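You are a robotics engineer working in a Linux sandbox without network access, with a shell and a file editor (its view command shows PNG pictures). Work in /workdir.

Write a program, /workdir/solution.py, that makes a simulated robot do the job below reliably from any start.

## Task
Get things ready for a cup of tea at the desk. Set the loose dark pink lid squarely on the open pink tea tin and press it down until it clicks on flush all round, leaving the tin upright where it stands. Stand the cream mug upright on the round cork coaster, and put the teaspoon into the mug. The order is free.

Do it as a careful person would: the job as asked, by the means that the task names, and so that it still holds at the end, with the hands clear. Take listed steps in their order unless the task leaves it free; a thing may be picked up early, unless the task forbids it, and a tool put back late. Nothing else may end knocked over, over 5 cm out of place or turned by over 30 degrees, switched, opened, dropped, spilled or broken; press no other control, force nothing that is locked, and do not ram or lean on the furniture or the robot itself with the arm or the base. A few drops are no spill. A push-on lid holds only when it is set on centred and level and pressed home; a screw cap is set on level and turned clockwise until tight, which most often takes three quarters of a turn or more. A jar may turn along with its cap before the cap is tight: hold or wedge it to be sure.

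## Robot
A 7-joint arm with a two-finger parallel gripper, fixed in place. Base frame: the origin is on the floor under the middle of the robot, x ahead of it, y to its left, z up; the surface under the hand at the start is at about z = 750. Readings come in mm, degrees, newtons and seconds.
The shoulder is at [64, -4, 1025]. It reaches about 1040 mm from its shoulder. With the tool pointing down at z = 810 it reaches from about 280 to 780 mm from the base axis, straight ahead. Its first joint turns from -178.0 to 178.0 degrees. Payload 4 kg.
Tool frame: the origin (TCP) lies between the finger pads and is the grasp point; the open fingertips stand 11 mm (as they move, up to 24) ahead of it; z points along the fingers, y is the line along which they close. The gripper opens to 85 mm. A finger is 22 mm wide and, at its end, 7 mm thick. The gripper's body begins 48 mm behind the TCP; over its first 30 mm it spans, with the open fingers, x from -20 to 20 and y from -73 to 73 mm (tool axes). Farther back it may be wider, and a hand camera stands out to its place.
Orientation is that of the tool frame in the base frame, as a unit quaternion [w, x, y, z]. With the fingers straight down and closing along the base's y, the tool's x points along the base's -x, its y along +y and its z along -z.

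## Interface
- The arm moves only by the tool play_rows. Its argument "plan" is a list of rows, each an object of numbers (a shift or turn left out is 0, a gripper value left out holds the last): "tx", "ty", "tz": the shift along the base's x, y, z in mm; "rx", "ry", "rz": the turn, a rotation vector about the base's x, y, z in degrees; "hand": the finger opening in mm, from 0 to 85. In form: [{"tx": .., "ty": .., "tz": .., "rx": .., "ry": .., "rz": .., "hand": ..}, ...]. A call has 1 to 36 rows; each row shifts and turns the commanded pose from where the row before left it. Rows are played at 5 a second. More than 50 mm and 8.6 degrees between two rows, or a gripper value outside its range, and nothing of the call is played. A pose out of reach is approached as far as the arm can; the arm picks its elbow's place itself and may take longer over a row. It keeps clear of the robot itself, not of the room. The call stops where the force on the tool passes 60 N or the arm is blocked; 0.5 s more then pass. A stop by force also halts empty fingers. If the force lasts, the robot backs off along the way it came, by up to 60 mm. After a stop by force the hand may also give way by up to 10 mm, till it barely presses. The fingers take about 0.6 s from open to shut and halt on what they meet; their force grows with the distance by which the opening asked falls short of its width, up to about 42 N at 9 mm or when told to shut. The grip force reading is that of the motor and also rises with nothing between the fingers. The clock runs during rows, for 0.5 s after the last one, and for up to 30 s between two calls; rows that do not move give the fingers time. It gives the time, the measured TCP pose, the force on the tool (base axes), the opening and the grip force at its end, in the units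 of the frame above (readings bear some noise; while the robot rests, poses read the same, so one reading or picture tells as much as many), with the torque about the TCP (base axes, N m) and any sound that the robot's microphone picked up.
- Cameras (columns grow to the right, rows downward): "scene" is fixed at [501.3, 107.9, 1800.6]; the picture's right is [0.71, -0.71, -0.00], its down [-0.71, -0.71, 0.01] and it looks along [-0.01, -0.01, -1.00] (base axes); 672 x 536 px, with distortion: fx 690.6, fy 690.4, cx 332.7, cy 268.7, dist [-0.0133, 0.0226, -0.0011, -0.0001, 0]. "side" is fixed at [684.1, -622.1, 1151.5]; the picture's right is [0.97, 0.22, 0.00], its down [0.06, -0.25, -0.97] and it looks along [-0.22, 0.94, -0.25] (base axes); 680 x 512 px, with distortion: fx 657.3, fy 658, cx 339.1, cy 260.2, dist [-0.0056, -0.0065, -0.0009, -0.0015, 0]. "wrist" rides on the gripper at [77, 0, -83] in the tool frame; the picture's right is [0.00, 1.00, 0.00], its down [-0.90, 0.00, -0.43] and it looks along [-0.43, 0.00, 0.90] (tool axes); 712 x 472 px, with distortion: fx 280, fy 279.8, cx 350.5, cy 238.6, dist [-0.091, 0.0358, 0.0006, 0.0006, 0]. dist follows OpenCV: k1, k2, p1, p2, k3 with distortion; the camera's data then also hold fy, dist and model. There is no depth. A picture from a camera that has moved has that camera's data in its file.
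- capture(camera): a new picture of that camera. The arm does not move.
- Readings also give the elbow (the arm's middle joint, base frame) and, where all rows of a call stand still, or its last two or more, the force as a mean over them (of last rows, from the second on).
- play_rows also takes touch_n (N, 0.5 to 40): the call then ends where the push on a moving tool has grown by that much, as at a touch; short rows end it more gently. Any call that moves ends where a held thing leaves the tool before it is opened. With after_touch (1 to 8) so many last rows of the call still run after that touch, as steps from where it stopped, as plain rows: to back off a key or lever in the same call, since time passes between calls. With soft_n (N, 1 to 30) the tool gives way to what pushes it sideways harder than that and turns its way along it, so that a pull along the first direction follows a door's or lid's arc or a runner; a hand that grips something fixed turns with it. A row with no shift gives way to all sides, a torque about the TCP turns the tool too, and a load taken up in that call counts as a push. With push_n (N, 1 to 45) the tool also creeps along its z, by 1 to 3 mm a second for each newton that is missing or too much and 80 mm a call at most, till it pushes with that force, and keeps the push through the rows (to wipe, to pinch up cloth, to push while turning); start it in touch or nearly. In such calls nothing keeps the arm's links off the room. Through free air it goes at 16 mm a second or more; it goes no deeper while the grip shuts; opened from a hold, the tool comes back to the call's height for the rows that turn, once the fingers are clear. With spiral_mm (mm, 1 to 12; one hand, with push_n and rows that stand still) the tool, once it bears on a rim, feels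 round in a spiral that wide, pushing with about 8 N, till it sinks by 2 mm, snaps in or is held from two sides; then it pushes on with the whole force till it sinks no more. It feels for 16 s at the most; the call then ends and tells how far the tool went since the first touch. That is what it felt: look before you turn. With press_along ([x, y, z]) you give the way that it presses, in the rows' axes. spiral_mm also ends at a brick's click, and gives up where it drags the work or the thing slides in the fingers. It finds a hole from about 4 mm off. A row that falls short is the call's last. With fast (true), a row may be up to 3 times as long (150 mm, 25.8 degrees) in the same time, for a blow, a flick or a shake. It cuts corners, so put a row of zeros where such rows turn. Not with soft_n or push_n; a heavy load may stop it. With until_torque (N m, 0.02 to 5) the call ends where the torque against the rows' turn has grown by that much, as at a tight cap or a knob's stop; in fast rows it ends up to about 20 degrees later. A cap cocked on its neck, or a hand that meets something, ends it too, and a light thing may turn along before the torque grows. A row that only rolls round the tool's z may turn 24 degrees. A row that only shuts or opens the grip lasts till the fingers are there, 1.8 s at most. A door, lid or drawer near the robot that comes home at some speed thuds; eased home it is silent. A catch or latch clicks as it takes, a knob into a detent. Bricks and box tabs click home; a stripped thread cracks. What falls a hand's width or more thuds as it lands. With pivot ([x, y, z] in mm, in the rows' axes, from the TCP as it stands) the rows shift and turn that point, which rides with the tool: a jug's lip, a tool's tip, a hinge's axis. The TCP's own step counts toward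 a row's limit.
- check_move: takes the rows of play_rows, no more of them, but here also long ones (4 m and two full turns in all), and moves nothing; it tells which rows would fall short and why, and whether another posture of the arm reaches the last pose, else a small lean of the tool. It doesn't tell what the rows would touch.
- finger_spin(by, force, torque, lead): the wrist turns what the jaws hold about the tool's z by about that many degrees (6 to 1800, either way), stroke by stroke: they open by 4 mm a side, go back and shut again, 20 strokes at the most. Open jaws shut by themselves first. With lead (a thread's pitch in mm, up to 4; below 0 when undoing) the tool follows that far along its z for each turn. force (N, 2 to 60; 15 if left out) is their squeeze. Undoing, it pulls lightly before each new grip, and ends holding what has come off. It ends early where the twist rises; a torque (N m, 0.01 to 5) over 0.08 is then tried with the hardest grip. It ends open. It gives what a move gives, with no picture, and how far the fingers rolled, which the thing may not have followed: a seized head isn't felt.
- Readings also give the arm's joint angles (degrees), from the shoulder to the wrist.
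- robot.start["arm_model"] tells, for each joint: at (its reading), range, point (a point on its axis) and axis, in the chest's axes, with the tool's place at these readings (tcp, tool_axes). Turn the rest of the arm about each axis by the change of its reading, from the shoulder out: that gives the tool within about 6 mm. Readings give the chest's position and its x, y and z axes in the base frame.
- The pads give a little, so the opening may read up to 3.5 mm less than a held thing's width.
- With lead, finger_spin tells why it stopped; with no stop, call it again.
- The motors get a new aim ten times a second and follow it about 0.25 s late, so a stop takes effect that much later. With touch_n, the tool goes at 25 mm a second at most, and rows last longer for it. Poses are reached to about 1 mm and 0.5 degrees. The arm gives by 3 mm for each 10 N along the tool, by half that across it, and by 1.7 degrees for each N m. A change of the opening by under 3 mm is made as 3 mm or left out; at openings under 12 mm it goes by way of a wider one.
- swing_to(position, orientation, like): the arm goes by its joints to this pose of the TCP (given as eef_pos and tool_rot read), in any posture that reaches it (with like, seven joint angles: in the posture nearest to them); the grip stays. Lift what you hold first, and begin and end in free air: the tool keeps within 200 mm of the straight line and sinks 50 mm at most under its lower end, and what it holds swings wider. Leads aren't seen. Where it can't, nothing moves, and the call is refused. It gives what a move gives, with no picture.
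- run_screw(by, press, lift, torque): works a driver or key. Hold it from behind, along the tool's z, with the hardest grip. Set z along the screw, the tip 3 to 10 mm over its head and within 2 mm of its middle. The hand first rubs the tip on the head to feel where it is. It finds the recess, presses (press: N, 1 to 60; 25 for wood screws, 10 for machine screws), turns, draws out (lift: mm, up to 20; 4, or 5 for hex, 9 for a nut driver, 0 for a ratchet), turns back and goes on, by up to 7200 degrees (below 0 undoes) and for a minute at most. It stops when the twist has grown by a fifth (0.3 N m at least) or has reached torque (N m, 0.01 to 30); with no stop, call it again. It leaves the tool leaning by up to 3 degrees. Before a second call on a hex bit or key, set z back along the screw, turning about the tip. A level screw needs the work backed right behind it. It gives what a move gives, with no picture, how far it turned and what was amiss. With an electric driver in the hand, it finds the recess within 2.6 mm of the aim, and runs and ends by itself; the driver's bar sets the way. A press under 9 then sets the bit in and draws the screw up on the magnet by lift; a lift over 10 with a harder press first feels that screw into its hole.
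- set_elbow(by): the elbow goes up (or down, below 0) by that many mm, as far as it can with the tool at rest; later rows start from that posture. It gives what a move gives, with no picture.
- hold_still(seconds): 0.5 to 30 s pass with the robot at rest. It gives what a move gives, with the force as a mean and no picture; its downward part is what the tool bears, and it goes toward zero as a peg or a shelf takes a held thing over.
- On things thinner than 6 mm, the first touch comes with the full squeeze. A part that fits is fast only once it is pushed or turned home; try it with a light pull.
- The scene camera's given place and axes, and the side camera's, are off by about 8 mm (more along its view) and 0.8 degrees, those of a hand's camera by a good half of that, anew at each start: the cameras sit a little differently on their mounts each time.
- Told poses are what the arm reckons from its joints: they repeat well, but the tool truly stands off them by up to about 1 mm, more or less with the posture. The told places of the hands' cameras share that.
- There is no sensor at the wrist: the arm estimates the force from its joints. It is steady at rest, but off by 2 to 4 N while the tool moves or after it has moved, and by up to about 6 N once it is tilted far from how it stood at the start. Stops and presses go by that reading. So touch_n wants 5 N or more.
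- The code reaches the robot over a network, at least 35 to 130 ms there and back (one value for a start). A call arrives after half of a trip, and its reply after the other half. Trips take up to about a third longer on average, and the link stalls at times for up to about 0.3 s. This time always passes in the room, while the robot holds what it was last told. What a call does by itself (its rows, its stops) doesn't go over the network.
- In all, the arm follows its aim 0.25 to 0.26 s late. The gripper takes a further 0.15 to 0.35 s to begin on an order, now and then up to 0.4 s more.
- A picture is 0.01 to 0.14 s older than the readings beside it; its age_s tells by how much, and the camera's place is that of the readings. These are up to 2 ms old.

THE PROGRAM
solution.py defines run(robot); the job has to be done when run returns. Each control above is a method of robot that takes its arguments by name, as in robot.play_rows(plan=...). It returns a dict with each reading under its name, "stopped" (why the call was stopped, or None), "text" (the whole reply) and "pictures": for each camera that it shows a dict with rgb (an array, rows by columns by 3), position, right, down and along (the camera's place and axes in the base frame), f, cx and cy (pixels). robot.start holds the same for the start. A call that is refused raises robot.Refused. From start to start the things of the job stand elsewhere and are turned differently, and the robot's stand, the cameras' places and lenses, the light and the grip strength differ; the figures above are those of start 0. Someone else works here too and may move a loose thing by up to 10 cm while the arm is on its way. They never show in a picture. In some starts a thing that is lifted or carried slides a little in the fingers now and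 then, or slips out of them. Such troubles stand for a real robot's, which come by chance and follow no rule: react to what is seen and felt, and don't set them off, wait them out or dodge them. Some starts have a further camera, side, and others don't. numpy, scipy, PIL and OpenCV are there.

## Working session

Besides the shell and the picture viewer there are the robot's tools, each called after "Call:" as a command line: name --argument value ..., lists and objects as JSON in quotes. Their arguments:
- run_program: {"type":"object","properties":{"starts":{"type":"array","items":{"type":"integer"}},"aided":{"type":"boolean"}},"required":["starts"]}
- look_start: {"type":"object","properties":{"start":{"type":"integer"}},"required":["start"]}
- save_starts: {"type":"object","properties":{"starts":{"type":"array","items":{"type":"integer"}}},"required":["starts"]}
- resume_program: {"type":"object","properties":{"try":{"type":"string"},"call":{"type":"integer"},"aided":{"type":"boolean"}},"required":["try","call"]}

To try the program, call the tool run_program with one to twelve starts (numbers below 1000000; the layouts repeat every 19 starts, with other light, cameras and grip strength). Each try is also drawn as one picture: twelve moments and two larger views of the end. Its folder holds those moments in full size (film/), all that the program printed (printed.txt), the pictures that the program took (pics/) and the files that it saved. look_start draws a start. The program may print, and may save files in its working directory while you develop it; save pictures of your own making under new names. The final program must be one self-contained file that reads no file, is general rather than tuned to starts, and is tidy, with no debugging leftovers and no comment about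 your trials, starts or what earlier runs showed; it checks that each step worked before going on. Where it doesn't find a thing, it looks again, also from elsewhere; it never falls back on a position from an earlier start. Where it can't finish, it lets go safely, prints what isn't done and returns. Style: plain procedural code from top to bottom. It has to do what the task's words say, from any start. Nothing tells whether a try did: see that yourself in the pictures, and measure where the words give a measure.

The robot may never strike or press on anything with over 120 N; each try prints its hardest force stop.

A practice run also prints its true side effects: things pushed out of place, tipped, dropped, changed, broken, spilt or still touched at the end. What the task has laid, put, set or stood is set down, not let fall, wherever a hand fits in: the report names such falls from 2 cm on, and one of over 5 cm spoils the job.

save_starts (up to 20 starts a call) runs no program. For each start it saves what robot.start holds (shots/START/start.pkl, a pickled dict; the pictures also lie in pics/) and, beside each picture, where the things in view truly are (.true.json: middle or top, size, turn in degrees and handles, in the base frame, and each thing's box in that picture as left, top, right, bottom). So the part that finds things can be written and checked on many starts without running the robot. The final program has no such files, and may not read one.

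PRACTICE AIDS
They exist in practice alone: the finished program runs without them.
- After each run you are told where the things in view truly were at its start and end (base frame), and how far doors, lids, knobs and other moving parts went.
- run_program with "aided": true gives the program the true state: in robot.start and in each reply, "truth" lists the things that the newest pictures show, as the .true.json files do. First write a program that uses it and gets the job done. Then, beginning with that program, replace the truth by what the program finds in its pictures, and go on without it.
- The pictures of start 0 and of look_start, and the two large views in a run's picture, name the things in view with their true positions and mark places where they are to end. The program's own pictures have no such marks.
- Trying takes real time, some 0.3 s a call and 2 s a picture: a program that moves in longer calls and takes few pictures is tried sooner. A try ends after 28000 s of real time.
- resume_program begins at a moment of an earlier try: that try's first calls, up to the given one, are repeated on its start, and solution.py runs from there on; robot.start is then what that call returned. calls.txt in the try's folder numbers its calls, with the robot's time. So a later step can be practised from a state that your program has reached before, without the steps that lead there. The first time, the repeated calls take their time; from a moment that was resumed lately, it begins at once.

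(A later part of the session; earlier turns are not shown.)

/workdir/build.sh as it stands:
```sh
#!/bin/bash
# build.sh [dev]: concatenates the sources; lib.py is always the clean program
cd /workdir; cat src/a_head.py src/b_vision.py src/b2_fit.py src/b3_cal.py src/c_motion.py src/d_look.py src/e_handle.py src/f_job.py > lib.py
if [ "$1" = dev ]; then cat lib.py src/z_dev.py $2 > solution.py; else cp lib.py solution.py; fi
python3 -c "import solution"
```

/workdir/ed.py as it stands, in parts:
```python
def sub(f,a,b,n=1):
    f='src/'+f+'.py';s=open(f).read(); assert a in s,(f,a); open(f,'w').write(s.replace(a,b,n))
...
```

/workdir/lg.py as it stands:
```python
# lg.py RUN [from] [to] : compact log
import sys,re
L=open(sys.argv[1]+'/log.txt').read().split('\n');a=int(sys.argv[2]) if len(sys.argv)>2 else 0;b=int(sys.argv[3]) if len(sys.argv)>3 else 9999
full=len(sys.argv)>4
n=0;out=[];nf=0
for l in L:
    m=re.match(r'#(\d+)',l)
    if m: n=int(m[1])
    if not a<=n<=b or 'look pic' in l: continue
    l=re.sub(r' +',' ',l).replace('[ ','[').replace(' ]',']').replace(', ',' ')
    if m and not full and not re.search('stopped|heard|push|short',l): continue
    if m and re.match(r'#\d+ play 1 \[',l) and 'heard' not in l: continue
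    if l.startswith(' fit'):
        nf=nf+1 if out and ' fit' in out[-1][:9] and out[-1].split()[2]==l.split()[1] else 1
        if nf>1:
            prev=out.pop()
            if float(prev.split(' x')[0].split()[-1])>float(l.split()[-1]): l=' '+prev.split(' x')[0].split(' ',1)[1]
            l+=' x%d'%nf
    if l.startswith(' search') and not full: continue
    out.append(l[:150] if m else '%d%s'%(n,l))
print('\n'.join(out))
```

```bash
cd /workdir && cat src/e_handle.py src/f_job.py
```

```text
# ---------------------------------------------------------------- handling things

def tool_for(job, pose):
    """The tool pose that brings the load to a pose."""
    axes = axes_of(pose) @ job["hold"][1].T
    return pose[:3] - axes @ job["hold"][0], axes


def load_pose(job):
    return pose_of(job["position"] + job["axes"] @ job["hold"][0], job["axes"] @ job["hold"][1])


def set_hold(job, pose):
    job["hold"] = (pose[:3] - job["position"]) @ job["axes"], job["axes"].T @ axes_of(pose)


def check_hold(job, view):
    """Measure how the load sits between the fingers, as it may slide or swing. A spoon on edge shows no outline."""
    name, expected = job["load"], load_pose(job)
    if job["width"] < ON_EDGE_WIDTH:
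        return
    shape, free = {"lid": ("lid", [X, Y, Z, YAW]), "mug": ("mug floor", [X, Y, Z]),
                   "spoon": ("held spoon", [X, Y, PITCH, YAW])}[name]
    pinch = (job["position"] + job["axes"][:, 2] * (fingertip(job["width"]) - 5), job["axes"])
    best, best_score = None, 0.4
    for swing, sag in product((0, 6, -6, 12, -12, 18, -18), (0, 6, 12, 18)):
        guess = shifted(expected, np.r_[-sag * job["axes"][2], 0, swing, 0], *pinch)
        if name == "mug":
            guess[3:] = expected[3:]
        pose, share = fit(view, shape, guess, free, pinch)
        score = share - 0.03 * np.sqrt(abs(swing)) - 0.003 * sag - 0.03 * max(pose[2] - expected[2] - 5, 0)
        if score > best_score:
            best, best_score = pose, score
        if best_score > 0.8:
            break
    if best is None:
        raise Setback(f"the {name} does not sit well between the fingers")
    set_hold(job, best)


def feel_down(job, position, axes, beyond):
    """Come down to a pose and feel on a little further; tells whether the hand or its load met something."""
    if job["position"][2] > position[2] + 7 and move(job, position + 6 * UP, axes, 5, touch_n=8):
        return True
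    return bool(move(job, position - beyond * UP, axes, 1.3, touch_n=6))


def pick(job, name, position, axes, opening):
    """Take a thing by the given grasp, after a last look from just above it, and lift it clear."""
    pose, rise = job["things"][name], 65 if name == "mug" else 45
    if opening < OPEN:
        set_opening(job, opening)
    travel(job, position + rise * UP, axes)
    view, free = look(job), [X, Y] if name == "mug" else [X, Y, YAW]
    now, share = fit(view, name, pose, free)
    if max(share, fit(view, name, now, free + [Z])[1]) < 0.45 or apart(now, pose) > 6:
        raise Setback(f"the {name} is no longer where it was")
    twist = turn(UP, now[3] - pose[3])
    position, axes = now[:3] + twist @ (position - pose[:3]), twist @ axes
    move(job, position + (rise - 20) * UP, axes, 10)
    feel_down(job, position, axes, 5 if name == "spoon" else 0)
    if job["position"][2] > position[2] + (20 if name == "spoon" else 4):
        raise Setback(f"the fingers met something above the {name}")
    set_opening(job, 0)
    if not HELD_WIDTH[name][0] < job["width"] < HELD_WIDTH[name][1]:
        raise Setback(f"the fingers missed the {name}")
    job["things"][name], job["load"] = now, name
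    set_hold(job, now)
    move(job, position + CLEARANCE[name] * UP, axes, 12)


def hover(job, pose, height):
    """Carry the load to a height above a pose, and see to it that it hangs true there."""
    for _ in range(3):
        position, axes = tool_for(job, pose)
        travel(job, position + height * UP, axes)
        check_hold(job, look(job))
        if np.linalg.norm(tool_for(job, pose)[0] - position) < 6:
            return
    raise Setback(f"the {job['load']} keeps sliding between the fingers")


def let_go(job):
    """Part the fingers, draw the hand up out of the way and open it."""
    if job["load"]:
        job["things"][job["load"]] = load_pose(job)
    job["load"] = None
    opening = np.clip(job["width"] + 10, 16, OPEN)
    set_opening(job, opening)
    move(job, job["position"] + 65 * UP, pace=15)
    if opening < OPEN:
        set_opening(job, OPEN)


def put_down(job, pose):
    """Set the load down at a pose, or as near to it as the arm gets, and let go of it."""
    position, axes = tool_for(job, pose)
    try:
        travel(job, position + CLEARANCE[job["load"]] * UP, axes)
    finally:
        if job["load"]:
            feel_down(job, np.r_[job["position"][:2], position[2]], job["axes"], 6)
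        let_go(job)


def free_place(job, name, clutter, handy):
    """The nearest pose on bare desk in which a lying thing would be handy, with some leeway."""
    shifts = range(-120, 121, 15)
    changes = [np.r_[x, y, 0, a, 0, 0] for x, y, a in product(shifts, shifts, range(-180, 180, 15))]
    points, lying = body(name), np.r_[job["things"][name][:2], DESK_Z, job["things"][name][3:]]
    for change in sorted(changes, key=np.linalg.norm):
        place = lying + change
        footprint = placed(points, place)
        if gap(clutter, footprint[:, :2]) > 20 and sample(job["view"], footprint[None])[1].all():
            leeway = [place + np.r_[25 * level(bearing(place[:3] - job["shoulder"])), a, 0, 0] for a in (-15, 15)]
            if all(handy(pose) for pose in [place] + leeway):
                return place
    raise Setback(f"there is no free place to lay the {name}")


# ---------------------------------------------------------------- the lid

def touch_lid(job, x, y):
    """Bring the shut fingertips down on a spot of the lid's top; tells whether they met it there."""
    lid = job["things"]["lid"]
    spot, way = placed(np.array([x, y, 18]), lid), bearing(lid[:3] - job["shoulder"])
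    turns = [(abs(swing) / 4 + 4 * lean, hand_turn(way + swing, lean)) for swing in range(-135, 136, 45) for lean in (0, 25)]
    stance = choose(job, [(cost, spot - axes[:, 2] * fingertip(0), axes) for cost, axes in turns], 0, *lid_and_base(job))
    if stance is None:
        raise Setback("there is no room to touch the lid")
    set_opening(job, 0)
    travel(job, stance[0] + 25 * UP, stance[1])
    return feel_down(job, *stance, 7)


def lid_and_base(job):
    """The lid, and the tin too if the lid lies on it."""
    return ("lid", "tin") if job["things"]["lid"][2] > DESK_Z + 80 else ("lid",)


def crowding(job, clutter, position, axes):
    """How many points of the open hand would stand low over clutter."""
    hand = hand_points(job, OPEN) @ axes.T + position
    low = hand[hand[:, 2] < DESK_Z + 30]
    return (clutter.query(low[:, :2])[0] < 3).sum()


def lid_grasp(job, lid, clutter, leans, back=0.0):
    """A grasp on two sides of the lid that have room for the fingers, some way back from its middle, or None."""
    options, to_tin = [], bearing(job["things"]["tin"] - lid)
    for heading, lean in product(lid[3] + np.arange(4) * 90, leans):
        axes = hand_turn(heading, lean)
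        position = lid[:3] - back * level(heading) + (4 + 8 * abs(axes[2, 0])) * UP - axes[:, 2] * fingertip(OPEN)
        crowded = crowding(job, clutter, position, axes)
        if lean < 45 or crowded < 10:
            options.append((2 * crowded + abs(wrap(heading - to_tin)) / 10 + 1.5 * abs(lean), position, axes, heading))
    return choose(job, options, OPEN, *lid_and_base(job))


def take_lid(job, grasp):
    if grasp is None:
        raise Setback("there is no room to take the lid")
    job["things"]["lid"][3] = grasp[2]
    pick(job, "lid", *grasp[:2], OPEN)


def turn_lid_over(job, clutter):
    """Stand the held lid on an edge, tilted so far that it tips over onto the place where it lay."""
    lid, options = job["things"]["lid"], []
    for heading in range(0, 360, 15):
        pose = np.r_[0, 0, 0, heading, 115, 0.0]
        pose[:3] = lid[:3] - 41 * level(heading) - placed(np.array([41, 0, 18]), pose)
        position, axes = tool_for(job, pose)
        cost = 2 * crowding(job, clutter, position, axes) + abs(wrap(heading - lid[3])) / 10
        options.append((cost, position, axes, pose))
    choice = choose(job, options, OPEN)
    if choice is None:
        raise Setback("there is no room to turn the lid over")
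    put_down(job, choice[2])
    job["things"]["lid"] = lid


def fetch_lid(job):
    """Pick the lid up. One that has fallen open side up is first turned over, where there is room for that."""
    for _ in range(5):
        lid = locate(job, "lid")
        clutter = clutter_map(job["view"], "lid", lid)
        if "lid" in job["fallen"]:
            if touch_lid(job, 0, 0):
                job["fallen"].remove("lid")
            let_go(job)
        from_above, from_aside = lid_grasp(job, lid, clutter, (0, 15, -15, 30, 40)), lid_grasp(job, lid, clutter, [55], 14)
        if "lid" not in job["fallen"]:
            take_lid(job, from_above)
            return
        if from_aside and lid[2] < DESK_Z + 1:
            take_lid(job, from_aside)
            turn_lid_over(job, clutter)
        else:
            change = free_place(job, "lid", clutter, lambda pose: lid_grasp(job, pose, clutter, [55], 14)) - lid
            take_lid(job, from_above)
            put_down(job, job["things"]["lid"] + change)
    raise Setback("the lid lies upside down")


def seat_lid(job):
    """Hook one corner of the held lid over the tin's rim, level it and let it down; tells whether it went on."""
    tin = locate(job, "tin")
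    check_hold(job, job["view"])
    yaw = load_pose(job)[3]
    seats = [tin + [0, 0, LID_HOME, quarter, 0, 0] for quarter in range(0, 360, 90)]
    choice = choose(job, [(abs(wrap(s[3] - yaw)) / 5, *tool_for(job, s), s) for s in seats], OPEN, "tin")
    if choice is None:
        raise Setback("there is no room to set the lid on the tin")
    seat = choice[2]
    hover(job, seat, 36)
    for ahead, height, tilt, pace in ((7.5, 28, 10, 10), (7.5, 17.5, 10, 4), (-5, 17.5, 10, 3), (-5, 9, 0, 1.5)):
        pose = shifted(seat, np.array([ahead, 0, height, 0, tilt, 0]), seat[:3], turn(UP, seat[3] + 45))
        if move(job, *tool_for(job, pose), pace, touch_n=7):
            break
    else:
        if feel_down(job, *tool_for(job, seat), 5) and load_pose(job)[2] < seat[2] + 8:
            return True
    move(job, job["position"] + 25 * UP, pace=8)
    return False


def press_lid(job):
    """Press on the middle of the lid with the shut fingertips, and on its corners if that brings no click."""
    for x, y in ((0, 0), (18, 18), (-18, -18), (18, -18), (-18, 18)):
        if not touch_lid(job, x, y):
            raise Setback("the fingertips did not meet the lid")
        play(job, [{}] * 8, push_n=45)
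        if not job["clicked"]:
            play(job, [{"tz": -0.5}] * 6 + [{}] * 2)
        move(job, job["position"] + 35 * UP, pace=10)
        if job["clicked"]:
            break
    let_go(job)


def check_lid(job):
    """See that the lid is down over the tin's mouth, centred and turned like the tin."""
    lid, tin = locate(job, "lid"), job["things"]["tin"]
    if apart(lid, tin) > 6 or abs(lid[2] - tin[2] - LID_HOME) > 6 or abs(wrap(lid[3] - tin[3], 90)) > 6:
        job["clicked"] = False
        raise Setback("the lid does not sit squarely on the tin")


def close_tin(job):
    if not job["clicked"]:
        known(job, "tin")
        fetch_lid(job)
        if not (seat_lid(job) or seat_lid(job)):
            raise Setback("the lid did not go over the rim of the tin")
        let_go(job)
    check_lid(job)
    press_lid(job)
    check_lid(job)
    if not job["clicked"]:
        raise Setback("the lid has not clicked home")


# ---------------------------------------------------------------- the mug

def take_mug(job):
    """Take the mug round its body, with the fingers and the palm clear of its handle and rim."""
    mug = locate(job, "mug")
    way, position = bearing(mug[:3] - job["shoulder"]), mug[:3] + 77 * UP
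    palm, tree = hand_points(job, OPEN, fingers=False), cKDTree(placed(body("mug"), mug))
    options = []
    for swing, lean in product(range(-90, 91, 5), range(10, 60, 5)):
        askew, axes = abs(wrap(mug[3] - way - swing, 180)), hand_turn(way + swing, lean)
        if askew < 52 and gap(tree, palm @ axes.T + position, 8) > 5:
            options.append((abs(swing) / 2 + abs(lean - 20) + 2 * max(askew - 40, 0), position, axes))
    grasp = choose(job, options, OPEN, "mug")
    if grasp is None:
        raise Setback("the mug is out of reach")
    pick(job, "mug", *grasp, OPEN)


def mug_on_coaster(job):
    known(job, "coaster")
    take_mug(job)
    coaster = locate(job, "coaster")
    check_hold(job, job["view"])
    yaw = load_pose(job)[3]
    stands = [np.r_[coaster[:3] + SHAPES["coaster"][2] * UP, yaw + a, 0, 0] for a in range(-180, 180, 10)]
    choice = choose(job, [(abs(s[3] - yaw) / 5, *tool_for(job, s), s) for s in stands], OPEN, "coaster")
    if choice is None:
        raise Setback("there is no room to stand the mug on the coaster")
    hover(job, choice[2], 15)
    if not feel_down(job, *tool_for(job, choice[2]), 10):
        raise Setback("the mug did not come to rest on the coaster")
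    let_go(job)
    mug = locate(job, "mug")
    sideways = job["axes"][:, 1]
    move(job, job["position"] + np.copysign(110, (mug - job["things"].get("tin", mug))[:3] @ sideways) * sideways)
    under, share = fit(look(job), "coaster", coaster, [X, Y])
    if share < 0.3 or apart(mug, under) > 10:
        raise Setback("the mug does not stand in the middle of the coaster")


# ---------------------------------------------------------------- the spoon

def spoon_pinch(spoon, station, axes):
    """The tool's place for a pinch at a station along the lying spoon, with the fingertips on the desk."""
    rise = 8 * abs(axes[2, 0]) + PINCH_OPENING / 2 * abs(axes[2, 1])
    return spoon[:3] + station * level(spoon[3]) + rise * UP - axes[:, 2] * fingertip(10)


def handle_grasp(job, spoon):
    """A pinch on the spoon's handle that leaves its bowl free and in sight of the hand camera, or None."""
    turns = [(2 * abs(lean - 5), hand_turn(spoon[3], lean)) for lean in range(-5, 11, 5)]
    return choose(job, [(cost, spoon_pinch(spoon, -34, axes), axes) for cost, axes in turns], PINCH_OPENING, "spoon")


def lay_spoon_handy(job):
    """Take the spoon in any way that the arm can, and lay it close by where its handle is easy to take."""
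    spoon = job["things"]["spoon"]
    place = free_place(job, "spoon", clutter_map(job["view"], "spoon", spoon), lambda pose: handle_grasp(job, pose))
    options, spin = [], turn(UP, place[3] - spoon[3])
    for station, flip, way, lean in product((0, -25, -45), (0, 180), range(0, 360, 15), range(0, 51, 10)):
        axes = turn(level(spoon[3] + way), lean) @ hand_turn(spoon[3] + flip)
        low_enough = PINCH_OPENING * abs(axes[2, 1]) < np.interp(station, SPOON[:, 0], SPOON[:, 2]) - 1.5
        if low_enough and choose(job, [(0, spoon_pinch(place, station, spin @ axes), spin @ axes)], PINCH_OPENING, "spoon"):
            options.append((lean + 60 * abs(axes[2, 1]) - station / 3, spoon_pinch(spoon, station, axes), axes))
    grasp = choose(job, options, PINCH_OPENING, "spoon")
    if grasp is None:
        raise Setback("the spoon is out of reach")
    pick(job, "spoon", *grasp, PINCH_OPENING)
    put_down(job, place)


def look_into_mug(job):
    """Tells whether the spoon shows in the mug; a mug that has left the coaster is to be stood on it again."""
    mug = locate(job, "mug")
    if mug_on_coaster in job["done"] and apart(mug, job["things"]["coaster"]) > 14:
        job["done"].remove(mug_on_coaster)
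        raise Setback("the mug has been moved")
    return bar_in_mug(job["view"], mug) > 0.09


def spoon_in_mug(job):
    if "spoon" in job["things"] and look_into_mug(job):
        return
    known(job, "mug")
    grasp = handle_grasp(job, locate(job, "spoon"))
    if grasp is None:
        lay_spoon_handy(job)
        grasp = handle_grasp(job, locate(job, "spoon"))
    if grasp is None:
        raise Setback("the spoon's handle is out of reach")
    pick(job, "spoon", *grasp, PINCH_OPENING)
    look_into_mug(job)
    check_hold(job, job["view"])
    mug, options = job["things"]["mug"], []
    for yaw in range(0, 360, 10):
        rest = np.r_[0, 0, 0, yaw, 66, 0.0]
        rest[:3] = mug[:3] + 18 * level(yaw) + (SHAPES["mug floor"][2] + 1) * UP - placed(SPOON[-1], rest)
        options.append((abs(wrap(yaw - load_pose(job)[3])) / 10, *tool_for(job, rest), rest))
    choice = choose(job, options, PINCH_OPENING, "mug", "coaster")
    if choice is None:
        raise Setback("there is no room to put the spoon into the mug")
    hover(job, choice[2], 110)
    position, axes = tool_for(job, choice[2])
    move(job, position + 100 * UP, axes, 6)
    feel_down(job, position, axes, 0)
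    in_the_open = fit(look(job), "held spoon", load_pose(job), [X, Y, Z])[1] > 0.6
    if in_the_open or job["position"][2] > position[2] + 15:
        move(job, position + 110 * UP, axes, 10)
        raise Setback("the spoon did not go down inside the mug")
    let_go(job)
    if not look_into_mug(job):
        raise Setback("the spoon does not show in the mug")


# ---------------------------------------------------------------- the job

def get_bearings(job):
    """Look the desk over and find the things that the others go on or into."""
    stand_aside(job, -25)
    job["scene"] = scene_view(job)
    survey(job)
    for name in ("mug", "coaster", "tin"):
        locate(job, name)


def free_hand(job):
    """Put any load back where it was taken, and leave the hand open and clear."""
    if job["load"]:
        put_down(job, job["things"][job["load"]])
    else:
        let_go(job)


def attempt(job, step):
    """Do a step; tells whether it went through."""
    try:
        step(job)
    except (Setback, job["robot"].Refused) as trouble:
        print(f"Setback: {trouble}")
        return False
    return True


def run(robot):
    model, chest = robot.start["arm_model"], np.array(robot.start["chest position"])
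    joints = np.vstack([model["point"], model["tcp"]]) + chest
    job = {"robot": robot, "limits": np.array(model["range"]), "shoulder": np.r_[joints[0, :2], joints[1, 2]],
           "links": np.linalg.norm(np.diff(joints[1::2], axis=0), axis=1),
           "mount": np.zeros(6), "things": {}, "load": None, "clicked": False,
           "fallen": set(), "done": set()}
    note(job, robot.start)
    goals = {close_tin: "the lid pressed onto the tin", mug_on_coaster: "the mug on the coaster",
             spoon_in_mug: "the spoon in the mug"}
    ready = attempt(job, get_bearings) or attempt(job, get_bearings)
    tries_left = dict.fromkeys(goals, ATTEMPTS if ready else 0)
    while waiting := [step for step in goals if step not in job["done"] and tries_left[step]]:
        step = waiting[0]
        tries_left[step] -= 1
        if attempt(job, step):
            job["done"].add(step)
        elif not (attempt(job, free_hand) or attempt(job, free_hand)):
            break
    attempt(job, free_hand)
    missing = [goal for step, goal in goals.items() if step not in job["done"]]
    print(f"Not done: {', '.join(missing)}." if missing else "All is ready for tea.")
```

```bash
cd /workdir && cat src/b2_fit.py src/b3_cal.py src/c_motion.py src/d_look.py
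```

```text
def derivative(values, blur, step, axis=1):
    """The change per mm of values sampled a step apart, smoothed over a width of blur."""
    return gaussian_filter1d(values, blur / step, axis=axis, order=1, mode="nearest") / step


def edge_strength(name, colour, step):
    """How much each place on colour profiles, which run outward across an outline, looks like its edge."""
    light = np.exp(colour)
    slope = derivative(light / light.mean((1, 2), keepdims=True), 0.45, step)
    if name == "lid":
        glare = ramp(light[..., ::2].min(-1), 225, 255)
        return slope @ [-0.5, 1, -0.5] - 0.3 * derivative(glare, 0.45, step)
    if name == "coaster":
        return slope[..., 2] - slope[..., 0]
    if name == "tin":
        return slope.mean(-1)
    if name == "mug floor":
        return 2 * gaussian_filter1d(colour.mean(-1), 1 / step, axis=1, order=2, mode="nearest", truncate=6) / step ** 2
    size = np.abs(slope).mean(-1)
    if name == "mug":
        half_wall = round(1.9 / step)
        return np.sqrt(np.roll(size, half_wall, 1) * np.roll(size, -half_wall, 1))
    if name == "spoon":
        return size + 4 * (slope[..., 1] - slope[..., 0])
    return size


def fit(view, name, pose, free, frame=None):
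    """Fit a pose to a thing's edges by the free shifts and turns; also gives the share of the outline that agrees."""
    rim, normals = outline(name)
    step, sideways, moves = 0.1, np.cross(UP, normals), np.eye(6)[free]
    frame = frame or (pose[:3], np.eye(3))
    for reach in (5, 3, 2):
        points = rim.copy()
        if name == "lid":
            eye = (view["origin"] - pose[:3]) @ axes_of(pose)
            points[((eye - rim) * normals).sum(1) > 0, 2] = -3
        ticks = np.arange(-reach - 3, reach + 3, step)
        lines = points[:, None] + ticks[:, None] * normals[:, None]
        strips = [sample(view, placed(lines + s * sideways[:, None], pose)) for s in (-0.7, 0, 0.7)]
        strength = edge_strength(name, np.mean([s[0] for s in strips], 0), step) * (np.abs(ticks) <= reach)
        visible = strips[1][1].all(1)
        used = visible & (strength.max(1) > 0.03)
        if used.sum() < 30:
            return pose, 0.0
        edges = lines[np.arange(len(lines)), strength.argmax(1)][used]
        pixels = project(view, placed(edges, pose))
        along = project(view, placed(edges + sideways[used], pose)) - pixels
        across = along[:, ::-1] * [1, -1] / (along ** 2).sum(1, keepdims=True)

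        def misses(values):
            trial = shifted(pose, values @ moves, *frame)
            return ((project(view, placed(points[used], trial)) - pixels) * across).sum(1)

        result = least_squares(misses, np.zeros(len(free)), loss="cauchy", f_scale=reach / 5)
        pose = shifted(pose, result.x @ moves, *frame)
    return pose, (np.abs(result.fun) < 1.0).sum() / max(visible.sum(), 80)


def handle_bearing(view, mug):
    """The way that the mug's handle points: where a bar in the colour of the rim runs out from the wall."""
    strip = np.linspace([50, 0, 84], [72, 0, 70], 16)[:, None] + np.arange(-12, 12.5, 0.5)[:, None] * [0, 1, 0]
    colour, seen = sample(view, np.array([strip.reshape(-1, 3) @ turn(UP, b).T for b in range(360)]) + mug[:3])
    colour = gaussian_filter1d(colour.reshape(-1, *strip.shape), 2, axis=1)
    colour = np.concatenate([colour, 2 * (colour[..., :1] - colour[..., 2:])], -1)
    across, along = (np.linalg.norm(derivative(colour, 0.8, step, axis), axis=-1) for axis, step in ((2, 0.5), (1, 1.5)))
    edge = np.maximum(across - 2 * along, 0) / (across + 0.1) * seen.reshape(across.shape)
    edge -= edge[:, :, np.r_[0:4, -4:0]].mean(2, keepdims=True)
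    match = np.prod([np.maximum(edge[:, :, s].max(2).mean(1), 0) for s in (slice(8, 16), slice(-16, -8))], axis=0)
    middle, left, right = (colour[:, :, s].mean((1, 2)) for s in (slice(17, 32), slice(0, 6), slice(-6, None)))
    tint = middle[:, :3] - np.median(sample(view, placed(outline("mug")[0], mug)[None])[0][0], axis=0)
    match *= 0.1 + ramp(tint.mean(1), -1.1, -0.6) * ramp(np.abs(tint[:, 0] - tint[:, 2]), 0.25, 0.1)
    match *= 0.3 + ramp(middle[:, 3] - (left[:, 3] + right[:, 3]) / 2, -0.05, 0.15)
    match *= ramp(middle[:, 1] - np.maximum(left[:, 1], right[:, 1]), -0.8, -0.3)
    return float(gaussian_filter1d(match, 1.5, mode="wrap").argmax())


def bar_in_mug(view, mug):
    """How sharply a bar, such as the handle of a spoon, stands out across the mug's smooth inner wall and rim."""
    rings = np.arange(26, 38)[:, None, None] * np.array([level(b) for b in range(360)])
    colour, _ = sample(view, mug[:3] + rings + SHAPES["mug"][2] * UP)
    fine, coarse = (gaussian_filter1d(colour, width, axis=1, order=1, mode="wrap") for width in (1.2, 5))
    return np.median(maximum_filter1d(np.linalg.norm(fine - coarse, axis=-1), 21, mode="wrap"), axis=0).max()


def clutter_map(view, name, pose):
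    """A search tree of the places (x, y) round a thing where the view shows anything but bare desk."""
    grid = level_grid(np.r_[pose[:2], DESK_Z + 4], 200, 2.0)
    colour, seen = sample(view, grid)
    red = cv2.blur(colour[..., 0] - colour[..., 1], (5, 5))
    odd = (np.abs(edge_field(colour, seen, sharp=True)) > 0.6) | (seen & (red > np.percentile(red[seen], 30) + 0.25))
    places = grid[odd][:, :2]
    return cKDTree(places[cKDTree(placed(body(name), pose)[:, :2]).query(places)[0] > (18 if name == "spoon" else 15)])


def solve_mount(picture):
    """The hand camera's mounting error, from where it shows the open fingers; None if they are unclear."""
    position, axes, opening = picture["hand"]
    grey = np.log(picture["rgb"].mean(-1) + 12)
    edges = np.vstack([np.linspace(a, b, count) for a, b, count in PAD_EDGES]) + [0, opening / 2, 0]
    ways = np.vstack([np.tile(np.subtract(b, a) / 100, (count, 1)) for a, b, count in PAD_EDGES])
    side = np.repeat([1, -1], len(edges))
    points, ways = (np.vstack([p, p * [1, -1, 1]]) @ axes.T for p in (edges, ways))
    pixels = project(mounted(picture), position + points)
    inward = (project(mounted(picture), position + points + ways) - pixels)[:, ::-1] * [1, -1] * side[:, None]
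    inward /= np.linalg.norm(inward, axis=1, keepdims=True)

    def darkening(image, places, gap):
        out, into = (map_coordinates(image, (places + s * inward).T[::-1], order=1, mode="nearest") for s in (-gap, gap))
        return out - into

    def misses(mount):
        gaps = ((project(mounted(picture, mount), position + points) - pixels) * inward).sum(1)
        return np.r_[gaps, mount / [20, 20, 20, 0.45, 0.45, 1]]

    shifts = np.mgrid[-50:51, -50:51].reshape(2, -1).T
    contrast = np.clip(darkening(grey, pixels + shifts[:, None], 2.5), -0.5, 0.5)
    for s in (1, -1):
        pixels[side == s] += shifts[contrast[side == s].sum(0).argmax()]
    mount = least_squares(misses, np.zeros(6)).x
    smooth = cv2.GaussianBlur(np.exp(grey), (0, 0), 0.7)
    for reach in (6, 3, 2):
        ticks = np.arange(-reach, reach, 0.05)
        pixels = project(mounted(picture, mount), position + points)
        slope = darkening(smooth, pixels + ticks[:, None, None] * inward, 0.75)
        pixels += ticks[slope.argmax(1), None] * inward
        mount = least_squares(misses, mount, loss="soft_l1", f_scale=0.5).x
    return mount if np.percentile(np.abs(misses(mount)), 90) < 0.6 else None


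# ---------------------------------------------------------------- moving the arm

def hand_turn(heading, lean=0.0):
    """The tool's axes with its camera side at this bearing and its fingers leant that way from straight down."""
    return turn(UP, heading) @ turn([0, 1, 0], -lean) @ np.diag([1.0, -1.0, -1.0])


def joints_for(job, position, axes):
    """The elbow-up joint angles of a tool pose, and by how many degrees they stay inside their limits."""
    upper, fore, hand = job["links"]
    wrist = position - hand * axes[:, 2] - job["shoulder"]
    span = np.linalg.norm(wrist)
    bend = np.arccos(np.clip((span ** 2 - upper ** 2 - fore ** 2) / (2 * upper * fore), -1, 1))
    pitch = np.arccos(wrist[2] / span) - np.arctan2(fore * np.sin(bend), upper + fore * np.cos(bend))
    forearm = turn(UP, bearing(wrist)) @ turn([0, 1, 0], np.degrees(pitch + bend))
    a, b, c = Rotation.from_matrix(forearm.T @ axes).as_euler("ZYZ", degrees=True)
    angles = np.array([bearing(wrist), np.degrees(pitch), 0, np.degrees(bend), -a, b, wrap(180 - c)])
    low, high = job["limits"].T
    return angles, min((angles - low).min(), (high - angles).min(), b - 5)


def note(job, reply):
    """Keep the readings of a reply."""
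    job["clicked"] |= "snap" in reply.get("text", "")
    job.update(position=np.array(reply["eef_pos"], float), width=reply["width"], reply=reply,
               axes=Rotation.from_quat(np.roll(reply["tool_rot"], -1)).as_matrix())


def rows_through(job, poses, pace):
    """Rows from the present pose through the given ones, at most pace mm long."""
    rows, position, axes = [], job["position"], job["axes"]
    for next_position, next_axes in poses:
        shift = next_position - position
        twist = Rotation.from_matrix(next_axes @ axes.T).as_rotvec(degrees=True)
        count = int(max(np.linalg.norm(shift) / pace, np.linalg.norm(twist) / 8)) + 1
        rows += [dict(zip(("tx", "ty", "tz", "rx", "ry", "rz"), (np.r_[shift, twist] / count).tolist()))] * count
        position, axes = next_position, next_axes
    return rows


def play(job, rows, **options):
    """Play rows and check that the load is still there; tells why the arm stopped early, if it did."""
    for first in range(0, len(rows), 36):
        note(job, job["robot"].play_rows(plan=rows[first:first + 36], **options))
        if job["load"] and job["width"] < HELD_WIDTH[job["load"]][0]:
            name, job["load"] = job["load"], None
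            job["things"][name] = np.r_[load_pose(job)[:2], DESK_Z, 0, 0, 0]
            job["fallen"].add(name)
            play(job, [{}] * 3)
            raise Setback(f"the {name} slipped out of the fingers")
        if job["reply"]["stopped"]:
            break
    return job["reply"]["stopped"]


def move(job, position, axes=None, pace=35, **options):
    """Go straight to a pose."""
    return play(job, rows_through(job, [(position, job["axes"] if axes is None else axes)], pace), **options)


def set_opening(job, width):
    play(job, [{"hand": float(width)}, {}])


def arc(job, start, end):
    """Poses between two poses, round the robot and with the wrist rolled the way that its joint allows."""
    ends = []
    for position, axes in (start, end):
        offset = position - job["shoulder"]
        tilt = Rotation.align_vectors([axes[:, 2]], [-UP])[0]
        roll = wrap(bearing(tilt.inv().apply(axes[:, 0])) - bearing(offset))
        joint = joints_for(job, position, axes)[0][6]
        ends.append(np.r_[np.hypot(*offset[:2]), bearing(offset), offset[2], joint + wrap(roll - joint), tilt.as_rotvec(degrees=True)])
    change = np.abs(ends[1] - ends[0])
    count = int(max(np.linalg.norm(end[0] - start[0]) / 30, np.hypot(change[1] + change[3], np.linalg.norm(change[4:])) / 7.5)) + 1
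    return [(job["shoulder"] + s[0] * level(s[1]) + s[2] * UP, turn(s[4:], 1) @ hand_turn(s[1] + s[3]))
            for s in np.linspace(*ends, count + 1)]


def hand_points(job, width, fingers=True):
    """Points on the hand and on what it holds, in the tool frame."""
    points = [box(low, high) for low, high in HAND_BOXES]
    if fingers:
        y, tip = width / 2, fingertip(width)
        finger = np.vstack([box((-11, y, tip - 38), (11, y + 13, tip)), box((-15, y, -48), (15, y + 28, tip - 38))])
        points += [finger, finger * [1, -1, 1]]
    if job["load"]:
        points.append(body(job["load"]) @ job["hold"][1].T + job["hold"][0])
    return np.vstack(points)


def obstacles(job, *ignored):
    """A search tree of the surfaces of the known things."""
    points = [placed(body(name), pose) for name, pose in job["things"].items() if name not in (job["load"], *ignored)]
    return cKDTree(np.vstack(points + [np.zeros((0, 3))]))


def gap(tree, points, limit=40.0):
    """The least distance of points from those of a tree, up to a limit."""
    return min(tree.query(points, distance_upper_bound=limit)[0].min(), limit)


def choose(job, options, width, *ignored):
    """The best of (cost, position, axes, ...) options that the arm reaches and that leaves the hand room."""
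    hand, tree = hand_points(job, width), obstacles(job, *ignored)
    best, best_cost = None, np.inf
    for cost, position, axes, *rest in sorted(options, key=lambda option: option[0]):
        if cost >= best_cost:
            break
        spare = min(joints_for(job, position + rise * UP, axes)[1] for rise in (0, 60))
        room = gap(tree, hand @ axes.T + position) if spare > 12 else 0
        cost += 2 * max(32 - spare, 0) + 2 * max(30 - room, 0)
        if room > 7 and cost < best_cost:
            best, best_cost = (position, axes, *rest), cost
    return best


def travel(job, position, axes):
    """Go up, across and down to a pose, just high enough to clear the things on the desk."""
    hand, tree = hand_points(job, job["width"]), obstacles(job, "coaster")
    ends = [(job["position"], job["axes"]), (position, axes)]
    for height in DESK_Z + CLEARANCE[job["load"]] + np.arange(0, 200, 15):
        path = [(p + max(height - p[2] - (hand @ a[2]).min(), 0) * UP, a) for p, a in arc(job, *ends)]
        if all(gap(tree, hand @ a.T + p, 20) > 15 for p, a in path):
            break
    stopped = play(job, rows_through(job, path + ends[1:], 35 if job["load"] is None else 20))
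    if stopped or np.linalg.norm(position - job["position"]) > 8:
        raise Setback(f"the arm did not get where it should ({stopped})")


# ---------------------------------------------------------------- looking

def look(job):
    """A picture of the hand camera, taken at rest."""
    play(job, [{}])
    picture = job["robot"].capture(camera="wrist")["pictures"]["wrist"]
    return dict(mounted(picture, job["mount"]), hand=(job["position"], job["axes"], job["width"]))


def scene_view(job):
    return mounted(job["robot"].capture(camera="scene")["pictures"]["scene"])


def stand_aside(job, way):
    """Take the arm, elbow up, to one side of the desk and high above it."""
    position, axes = job["shoulder"] + 420 * level(way) + 30 * UP, hand_turn(way)
    if job["position"][2] < position[2] - 60 or job["load"]:
        travel(job, position, axes)
    if not job["load"]:
        note(job, job["robot"].swing_to(position=position.tolist(), like=joints_for(job, position, axes)[0].tolist(),
                                        orientation=np.roll(Rotation.from_matrix(axes).as_quat(), 1).tolist()))


def survey(job):
    """Sweep the hand camera over the desk, and find from the fingers in its pictures how it truly sits."""
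    views = []
    for way in (-8, 10, 28, 46, 64, 82, 70, 50, 30, 10):
        travel(job, job["shoulder"] + 600 * level(way) - 50 * UP, hand_turn(way, 25))
        views.append(look(job))
        blend = dict(views[-1], rgb=np.mean([view["rgb"] for view in views], 0))
        mount = solve_mount(blend) if len(views) >= 6 else None
        if mount is not None:
            job.update(mount=mount, survey=views)
            return
    raise Setback("the hand camera does not show the fingers clearly")


def best_fit(view, name, guess):
    """Fit a standing thing from two heights. One that seems only a little above the desk is taken to be on it."""
    free, fits = [X, Y] if name in ("mug", "coaster") else [X, Y, YAW], []
    for rise in (0, 6):
        fits.append(fit(view, name, guess + [0, 0, rise, 0, 0, 0], free))
        fits.append(fit(view, name, fits[-1][0], free + [Z]))
    pose, share = max((item for item in fits if item[0][2] > DESK_Z - 3), key=lambda item: item[1])
    if pose[2] < DESK_Z + {"spoon": 15, "lid": 12}.get(name, 3):
        ray = pose[:3] + outline(name)[0][:, 2].mean() * UP - view["origin"]
        pose[:3] += ray * (DESK_Z - pose[2]) / ray[2]
    return pose, share


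def measure(job, view, name, near):
    """The exact pose of a thing that the view shows round a place, or None."""
    for score, guess in search(view, name, near, 190, 1.5):
        pose, share = best_fit(view, name, guess)
        moved = apart(pose, job["things"][name]) if name in job["things"] else np.inf
        needed = 0.9 if moved < 6 else 0.98 if share > 0.9 else 1.2
        if share > 0.58 and score + share > needed and abs(pose[2] - near[2]) < 30:
            job["view"] = view
            if job["load"] and moved < 3:
                return job["things"][name]
            if name == "mug":
                pose[3] = handle_bearing(view, pose)
            return pose
    return None


def vantage(job, name, near):
    """A tool pose from which the hand camera looks straight down on a thing, or past the load at it."""
    way, hand = bearing(near[:3] - job["shoulder"]), hand_points(job, job["width"])
    top, options = near[:3] + outline(name)[0][0, 2] * UP, []
    if job["load"]:
        height = DESK_Z + (CLEARANCE["mug"] if job["load"] == "mug" else 140)
        outward = level(way + wrap(bearing(top - job["position"]) + 90 - way, 180))
        sights = [(-0.15, 0.75, 1), (-0.15, -0.75, 1)]
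        if job["load"] == "mug":
            sights += [(-0.05, 0.4, 1), (-0.05, -0.4, 1)]
        for swing, sight, rise in product(range(-180, 180, 15), sights, (0, 100)):
            axes = turn(UP, swing) @ job["axes"]
            ray, eye = axes @ sight, axes @ CAMERA_IN_HAND
            position = top - eye + ray * (height + rise - (hand @ axes[2]).min() + eye[2] - top[2]) / ray[2]
            aside = (position - top) @ outward
            detour = max(aside / 2, -2 * aside) + apart(position, job["position"]) / 4
            options.append((abs(swing) / 4 + rise + detour, position, axes))
    else:
        for swing, lean, rise in product((0, -45, 45), range(0, 55, 5), (0, 100)):
            axes = hand_turn(way + swing, lean)
            position = np.r_[(top - axes @ CAMERA_IN_HAND)[:2], DESK_Z + 160 + rise - (hand @ axes[2]).min()]
            options.append((abs(swing) / 2 + abs(lean - 20) + rise, position, axes))
    return choose(job, options, job["width"])


def inspect(job, name, near):
    """Look down on a place, then on the thing seen near it; gives its pose or None."""
    for _ in range(3):
        stance = vantage(job, name, near)
        if stance is None:
            return None
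        travel(job, *stance)
        pose = measure(job, look(job), name, near)
        if pose is None:
            return None
        job["things"][name] = pose
        if apart(pose, near) < 15:
            return pose
        near = pose
    return None


def likely_places(job, name, views):
    """Where these views seem to show a thing, the likeliest place first."""
    found = []
    for view in views:
        centre, reach = (view["origin"], 330) if "hand" in view else (job["shoulder"] + 400 * level(35), 700)
        found += search(view, name, np.r_[centre[:2], DESK_Z], reach, 2.0)
    return [pose for score, pose in sorted(found, key=lambda item: -item[0]) if score > 0.4]


def hints(job, name):
    """Places where a thing may be: where it was, where earlier pictures show it, then where new ones do."""
    if name in job["things"]:
        last = job["things"][name]
        yield last
        yield np.r_[last[:2], DESK_Z]
        if job["load"]:
            return
        if name in ("lid", "spoon"):
            yield from (job["things"][base][:3] + SHAPES[base][2] * UP for base in ("tin", "mug")
                        if base in job["things"] and apart(last, job["things"][base]) < 120)
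    else:
        yield from likely_places(job, name, [job["scene"]])[:1]
        yield from likely_places(job, name, job["survey"])
    for side, ways in ((-25, range(-20, 101, 20)), (80, range(90, -11, -20))):
        stand_aside(job, side)
        yield from likely_places(job, name, [scene_view(job)])
        for way in ways:
            travel(job, job["shoulder"] + 600 * level(way) - 20 * UP, hand_turn(way + 90, 15))
            yield from likely_places(job, name, [look(job)])[:1]


def locate(job, name):
    """The pose of a thing as it is now."""
    tried = []
    for near in hints(job, name):
        visits = sum(np.linalg.norm(near[:3] - place) < 40 for place in tried)
        if 380 < apart(near, job["shoulder"]) < 960 and visits < 2:
            tried.append(near[:3])
            pose = inspect(job, name, near)
            if pose is not None:
                return pose
    if not job["load"]:
        job["things"].pop(name, None)
    raise Setback(f"the {name} is nowhere to be seen")


def known(job, name):
    """The pose of a thing as it was last seen; looks for it if it has been lost."""
    return job["things"][name] if name in job["things"] else locate(job, name)
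```

```bash
cd /workdir && cat src/z_dev.py src/x_drop.py lq.sh ed.py; ls runs | tail -30
```

```text
# ---- dev only
import pickle as _pk, time as _tm, traceback as _tb
np.set_printoptions(precision=1,suppress=True,linewidth=200)
_L=[];_V=[];_N=[0]
def LOG(*a): _L.append(' '.join(str(x) for x in a))
class _Proxy:
    def __init__(s,r): s.r=r; s.start=r.start; s.Refused=r.Refused
    def __getattr__(s,n):
        def f(**k):
            r=getattr(s.r,n)(**k); _N[0]+=1
            if 'eef_pos' in r:
                skip=('clock','eef_pos','tool_rot','force','torque','width','grip_force','joint','elbow','chest','mean force')
                ex=[l for l in r['text'].split('\n') if not l.startswith(skip)]; ex=[l[:70] for l in ex]
                LOG('#%d'%_N[0],n[:4],len(k.get('plan',[])),{a:b for a,b in k.items() if a not in('plan','like','position','orientation')} or '',r['eef_pos'],'F',r['force'],'w',r['width'],'J',np.round(r['joint angles']).astype(int),*ex)
            return r
        return f
def _wrap(name,fmt):
    g=globals()[name]
    def f(*a,**k):
        r=g(*a,**k); t=fmt(a,r)
        if t: LOG('   ',name,*t)
        return r
    globals()[name]=f
def _keep(a,r):
    r['n']=_N[0]; j=a[0]
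    _V.append(dict(r,things={k:v.copy() for k,v in j['things'].items()},load=j['load'],held=load_pose(j) if j['load'] else None)); return ('pic',_N[0])
_wrap('look',_keep)
_wrap('fit',lambda a,r:(a[1],r[0],'d',r[0]-a[2],'%.2f'%r[1]))
_wrap('search',lambda a,r:(a[1],*['%.2f %s'%(s,p[[0,1,3]]) for s,p in r[:2]]))
_wrap('set_hold',lambda a,r:(a[0]['load'],a[0]['hold'][0],Rotation.from_matrix(np.diag([1,-1,-1])@a[0]['hold'][1]).as_euler('YXZ',degrees=True)))
_wrap('bar_in_mug',lambda a,r:('%.3f'%r,))
_wrap('solve_mount',lambda a,r:(r,))
_wrap('handle_bearing',lambda a,r:(r,))
_run=run
_si=Setback.__init__
def _init(s,*a): LOG('!!! SETBACK',*a); _si(s,*a)
Setback.__init__=_init
def run(robot):
    t=_tm.process_time()
    try: _run(_Proxy(robot))
    except Exception: print(_tb.format_exc()[-700:])
    LOG('cpu',_tm.process_time()-t)
    open('log.txt','w').write('\n'.join(_L)+'\n'); _pk.dump(_V,open('views.pkl','wb'))
# fault injection: lets go of each thing once, after a random number of rows of its first carry
_play=play; _left={}; _DROP=globals().get('_DROP',('lid','mug','spoon')); _SEED=globals().get('_SEED',0)
def play(job, rows, **o):
    n=job['load']
    if n in _DROP:
        if n not in _left:
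            g=np.random.default_rng(int(job['robot'].start['pictures']['scene']['rgb'].sum())+len(n)+ord(n[0])+_SEED)
            _left[n]=int(g.integers(3,{'lid':30,'mug':30,'spoon':50}[n]))
        k=_left[n]; _left[n]-=len(rows)
        if 0<=k<len(rows):
            rows=[dict(r) for r in rows[:k+2]]; rows[max(k-1,0)]['hand']=85. if n!='spoon' else 30.
            if len(rows)>30: job['robot'].play_rows(plan=rows[:20]); rows=rows[20:]
            r=job['robot'].play_rows(plan=rows+([{'tz':15},{'tz':15}] if n=='mug' else [])); LOG('!!! DROP',n,r['eef_pos'])
            return _play(job,[{'hand':0.},{}])
    return _play(job,rows,**o)
#!/bin/bash
python3 lg.py "$@" | grep -v handle_b | sed -E 's/ d \[[^]]*\]//; s/ J \[[^]]*\]//; s/ 0\. 0\.\]/]/; s/stopped in row/stop/' | cut -c1-110
def sub(f,a,b,n=1):
    f='src/'+f+'.py';s=open(f).read(); assert a in s,(f,a); open(f,'w').write(s.replace(a,b,n))
def cut(f,a,b,new=''):
    f='src/'+f+'.py';s=open(f).read(); i=s.index(a); j=s.index(b,i+1) if b else len(s); open(f,'w').write(s[:i]+new+s[j:])
015_start9
016_start11
017_start10
017_start11
017_start12
017_start13
017_start14
017_start15
017_start16
017_start17
017_start18
018_start0
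018_start1
018_start10
018_start11
018_start12
018_start3
019_start1
019_start10
019_start11
019_start12
019_start8
020_start21
020_start23
020_start24
020_start25
020_start26
020_start28
020_start32
020_start36
```

```bash
cd /workdir && for r in runs/017_* runs/019_* runs/020_*; do echo -n "$r: "; grep -E "fit mug floor|set_hold mug" $r/log.txt | awk '/fit mug floor/{n++; if($NF>m)m=$NF} /set_hold/{printf "(%d %.2f %s %s %s %s) ", n, m, $3,$4,$5,$6; n=0; m=0}' | cut -c1-260; echo; done
```

```text
runs/017_start10: (0 0.00 [-32.8 0.3 69.6] [) (1 0.90 [-34.5 -0.3 70.7] [) (1 0.93 [-34.5 -0.1 71.3] [) 

runs/017_start11: (0 0.00 [-27.2 -0.6 72.5] [) (28 0.72 [-27.8 0.1 73.8] [) (28 0.78 [-28.3 0.2 74.1] [) 

runs/017_start12: (0 0.00 [-32.7 -0.9 70.6] [) (1 0.99 [-33.4 0.4 72. ]) (1 1.00 [-33.5 0.3 72.4] [) 

runs/017_start13: (0 0.00 [-20.3 -0.1 74.8] [) (28 0.63 [-18.7 -0.4 74.6] [) (28 0.64 [-19.1 -0.1 75.2] [) 

runs/017_start14: (0 0.00 [-26.7 0.4 72.6] [) (1 0.82 [-25.7 0.2 74.5] [) (28 0.71 [-26.6 -0.5 75.6] [) 

runs/017_start15: (0 0.00 [-26.9 0.1 71.6] [20.2) (28 0.79 [-26.9 0.6 72.8] [20.2) (1 0.81 [-27.1 0.5 73.2] [20.2) 

runs/017_start16: (0 0.00 [-32.6 -0.4 70.9] [) (1 1.00 [-33.7 -0.7 71.5] [) (1 1.00 [-34. -0.4 71.2] [) 

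runs/017_start17: (0 0.00 [-26.8 -0.1 72.3] [) (1 0.81 [-27.7 0.1 72.6] [) (1 0.82 [-27.7 0.4 73. ]) 

runs/017_start18: (0 0.00 [-26.9 0.8 73.1] [) (28 0.78 [-26.6 0.1 73.5] [) (28 0.74 [-26.9 -0.1 80.4] [) (28 0.74 [-26.7 -0.3 80.1] [) 

runs/019_start1: (0 0.00 [-26.3 0.4 72.8] [20.) (1 0.84 [-27.3 0.3 74.6] [20.) (0 0.00 [-20.3 -0.2 75. ]) (28 0.75 [-18.6 -0.3 78.5] [) (28 0.80 [-18.8 -0.3 79. ]) 

runs/019_start10: (0 0.00 [-32.2 0.4 70.8] [) (0 0.00 [-26.1 0.3 72.8] [) (28 0.80 [-28.2 0.3 73.7] [) (28 0.78 [-28. 0.2 73.7] [) 

runs/019_start11: (0 0.00 [-21.1 -0. 74.8] [) (0 0.00 [-19.4 0.1 74.2] [) (28 0.62 [-19.9 0. 76.1] [) (28 0.60 [-22.6 0. 77.7] [) 

runs/019_start12: (0 0.00 [-26.7 0.4 73.2] [) (1 0.81 [-28.6 0.4 73.7] [) (0 0.00 [-20.5 -0.3 74.9] [15.2) (28 0.72 [-21.9 0.8 76.8] [15.2) (28 0.69 [-21.7 0.8 76.7] [15.2) 

runs/019_start8: (0 0.00 [-26.6 0.7 73.1] [) (0 0.00 [-19.8 0.6 75.1] [) (28 0.73 [-19.8 0.5 74.7] [) (28 0.73 [-20.1 0. 75.7] [) 

runs/020_start21: (0 0.00 [-26.5 -0.4 71.9] [) 

runs/020_start23: (0 0.00 [-26.9 -0.4 73.1] [) (1 0.81 [-29.5 -0.1 76. ]) (0 0.00 [-25.8 -0.4 72.4] [) (28 0.86 [-28. 0.5 73.9] [) (1 0.84 [-28.1 0.3 74.3] [) 

runs/020_start24: (0 0.00 [-20.3 0.2 74.7] [15.) (28 0.78 [-19.9 -0.4 73.9] [15.) (0 0.00 [-13.7 0. 75.6] [) (28 0.54 [-12.7 -0.1 75.7] [) (28 0.62 [-13.5 0.1 75.9] [) 

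runs/020_start25: (0 0.00 [-39.1 0.3 66.7] [30.1) (0 0.00 [-26.9 -0.7 72.7] [20.2) (28 0.79 [-27.2 -1. 72.4] [20.2) (1 0.84 [-26.9 -0.7 72.9] [20.2) 

runs/020_start26: (0 0.00 [-26.8 0.6 74.4] [) (1 0.91 [-28.3 0.3 74.9] [) (0 0.00 [-19.1 0.3 74.3] [) (28 0.45 [-19.7 0.1 74.9] [) (28 0.49 [-36. -2.8 97.7] [) (28 0.56 [-34.1 -4. 92. ]) (28 0.54 [-34.7 -3.8 93.6] [) (0 0.00 [-18.8 0. 74.9] [) (28 0.70 [-20.7 -0.2 75.9] [) (28 

runs/020_start28: (0 0.00 [-25.8 -0. 72.6] [) (0 0.00 [-26.7 0.1 72.4] [) (4 0.99 [-30.7 0.9 100.4] [) (1 1.00 [-30.9 0.8 100.1] [) 

runs/020_start32: (0 0.00 [-19.9 1. 74.4] [) (28 0.68 [-22.1 1. 75.7] [) (0 0.00 [-13.6 -0.2 75.7] [) (28 0.49 [-14.6 -0.4 76.9] [) (28 0.57 [-16.7 -0.3 79.4] [) 

runs/020_start36: (0 0.00 [-26.9 0.4 72.7] [) (0 0.00 [-13.2 0.1 76.9] [10.1) (28 0.56 [-14.8 -0.7 78.8] [10.1) (28 0.55 [-15. -0.5 78.7] [10.1) 
```

```bash
cd /workdir && python3 - <<'E'
from ed import *
sub('f_job','abs(lean - 20) + 2 * max(askew','abs(lean - 25) + 2 * max(askew')
E
./build.sh && awk 'length>120{print FILENAME":"FNR": "length}' solution.py; python3 -m pyflakes solution.py; python3 -m pycodestyle --max-line-length=120 solution.py 2>&1 | head; python3 - <<'E'
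import re,ast
s=open('/workdir/solution.py').read()
t=ast.parse(s)
names=[n.name for n in t.body if isinstance(n,ast.FunctionDef)]
for n in t.body:
    if isinstance(n,ast.Assign):
        for x in ast.walk(n.targets[0]):
            if isinstance(x,ast.Name): names.append(x.id)
    if isinstance(n,(ast.Import,ast.ImportFrom)): names+= [a.asname or a.name for a in n.names]
for n in names:
    c=len(re.findall(r'\b'+n+r'\b',s))
    if c<2: print('unused',n)
# unused locals
for f in t.body:
    if isinstance(f,ast.FunctionDef):
        st={x.id for x in ast.walk(f) if isinstance(x,ast.Name) and isinstance(x.ctx,ast.Store)}|{a.arg for a in f.args.args}
        ld={x.id for x in ast.walk(f) if isinstance(x,ast.Name) and isinstance(x.ctx,ast.Load)}
        if st-ld-{'_'}: print(f.name,st-ld-{'_'})
print(len(s.split('\n')))
print(re.findall(r'[^\n]\n\n?def (\w+)',s))
E
```

```text
solution.py:331: 121
solution.py:374: 121
solution.py:468: 135
solution.py:470: 131
solution.py:811: 125
solution.py:812: 121
solution.py:876: 123
solution.py:1010: 124
python3.13: No module named pycodestyle
unused ROLL
1113
['wrap', 'mounted', 'ramp', 'hand_turn', 'look', 'tool_for', 'touch_lid', 'take_mug', 'spoon_pinch', 'get_bearings']
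python3.13: No module named pyflakes
```

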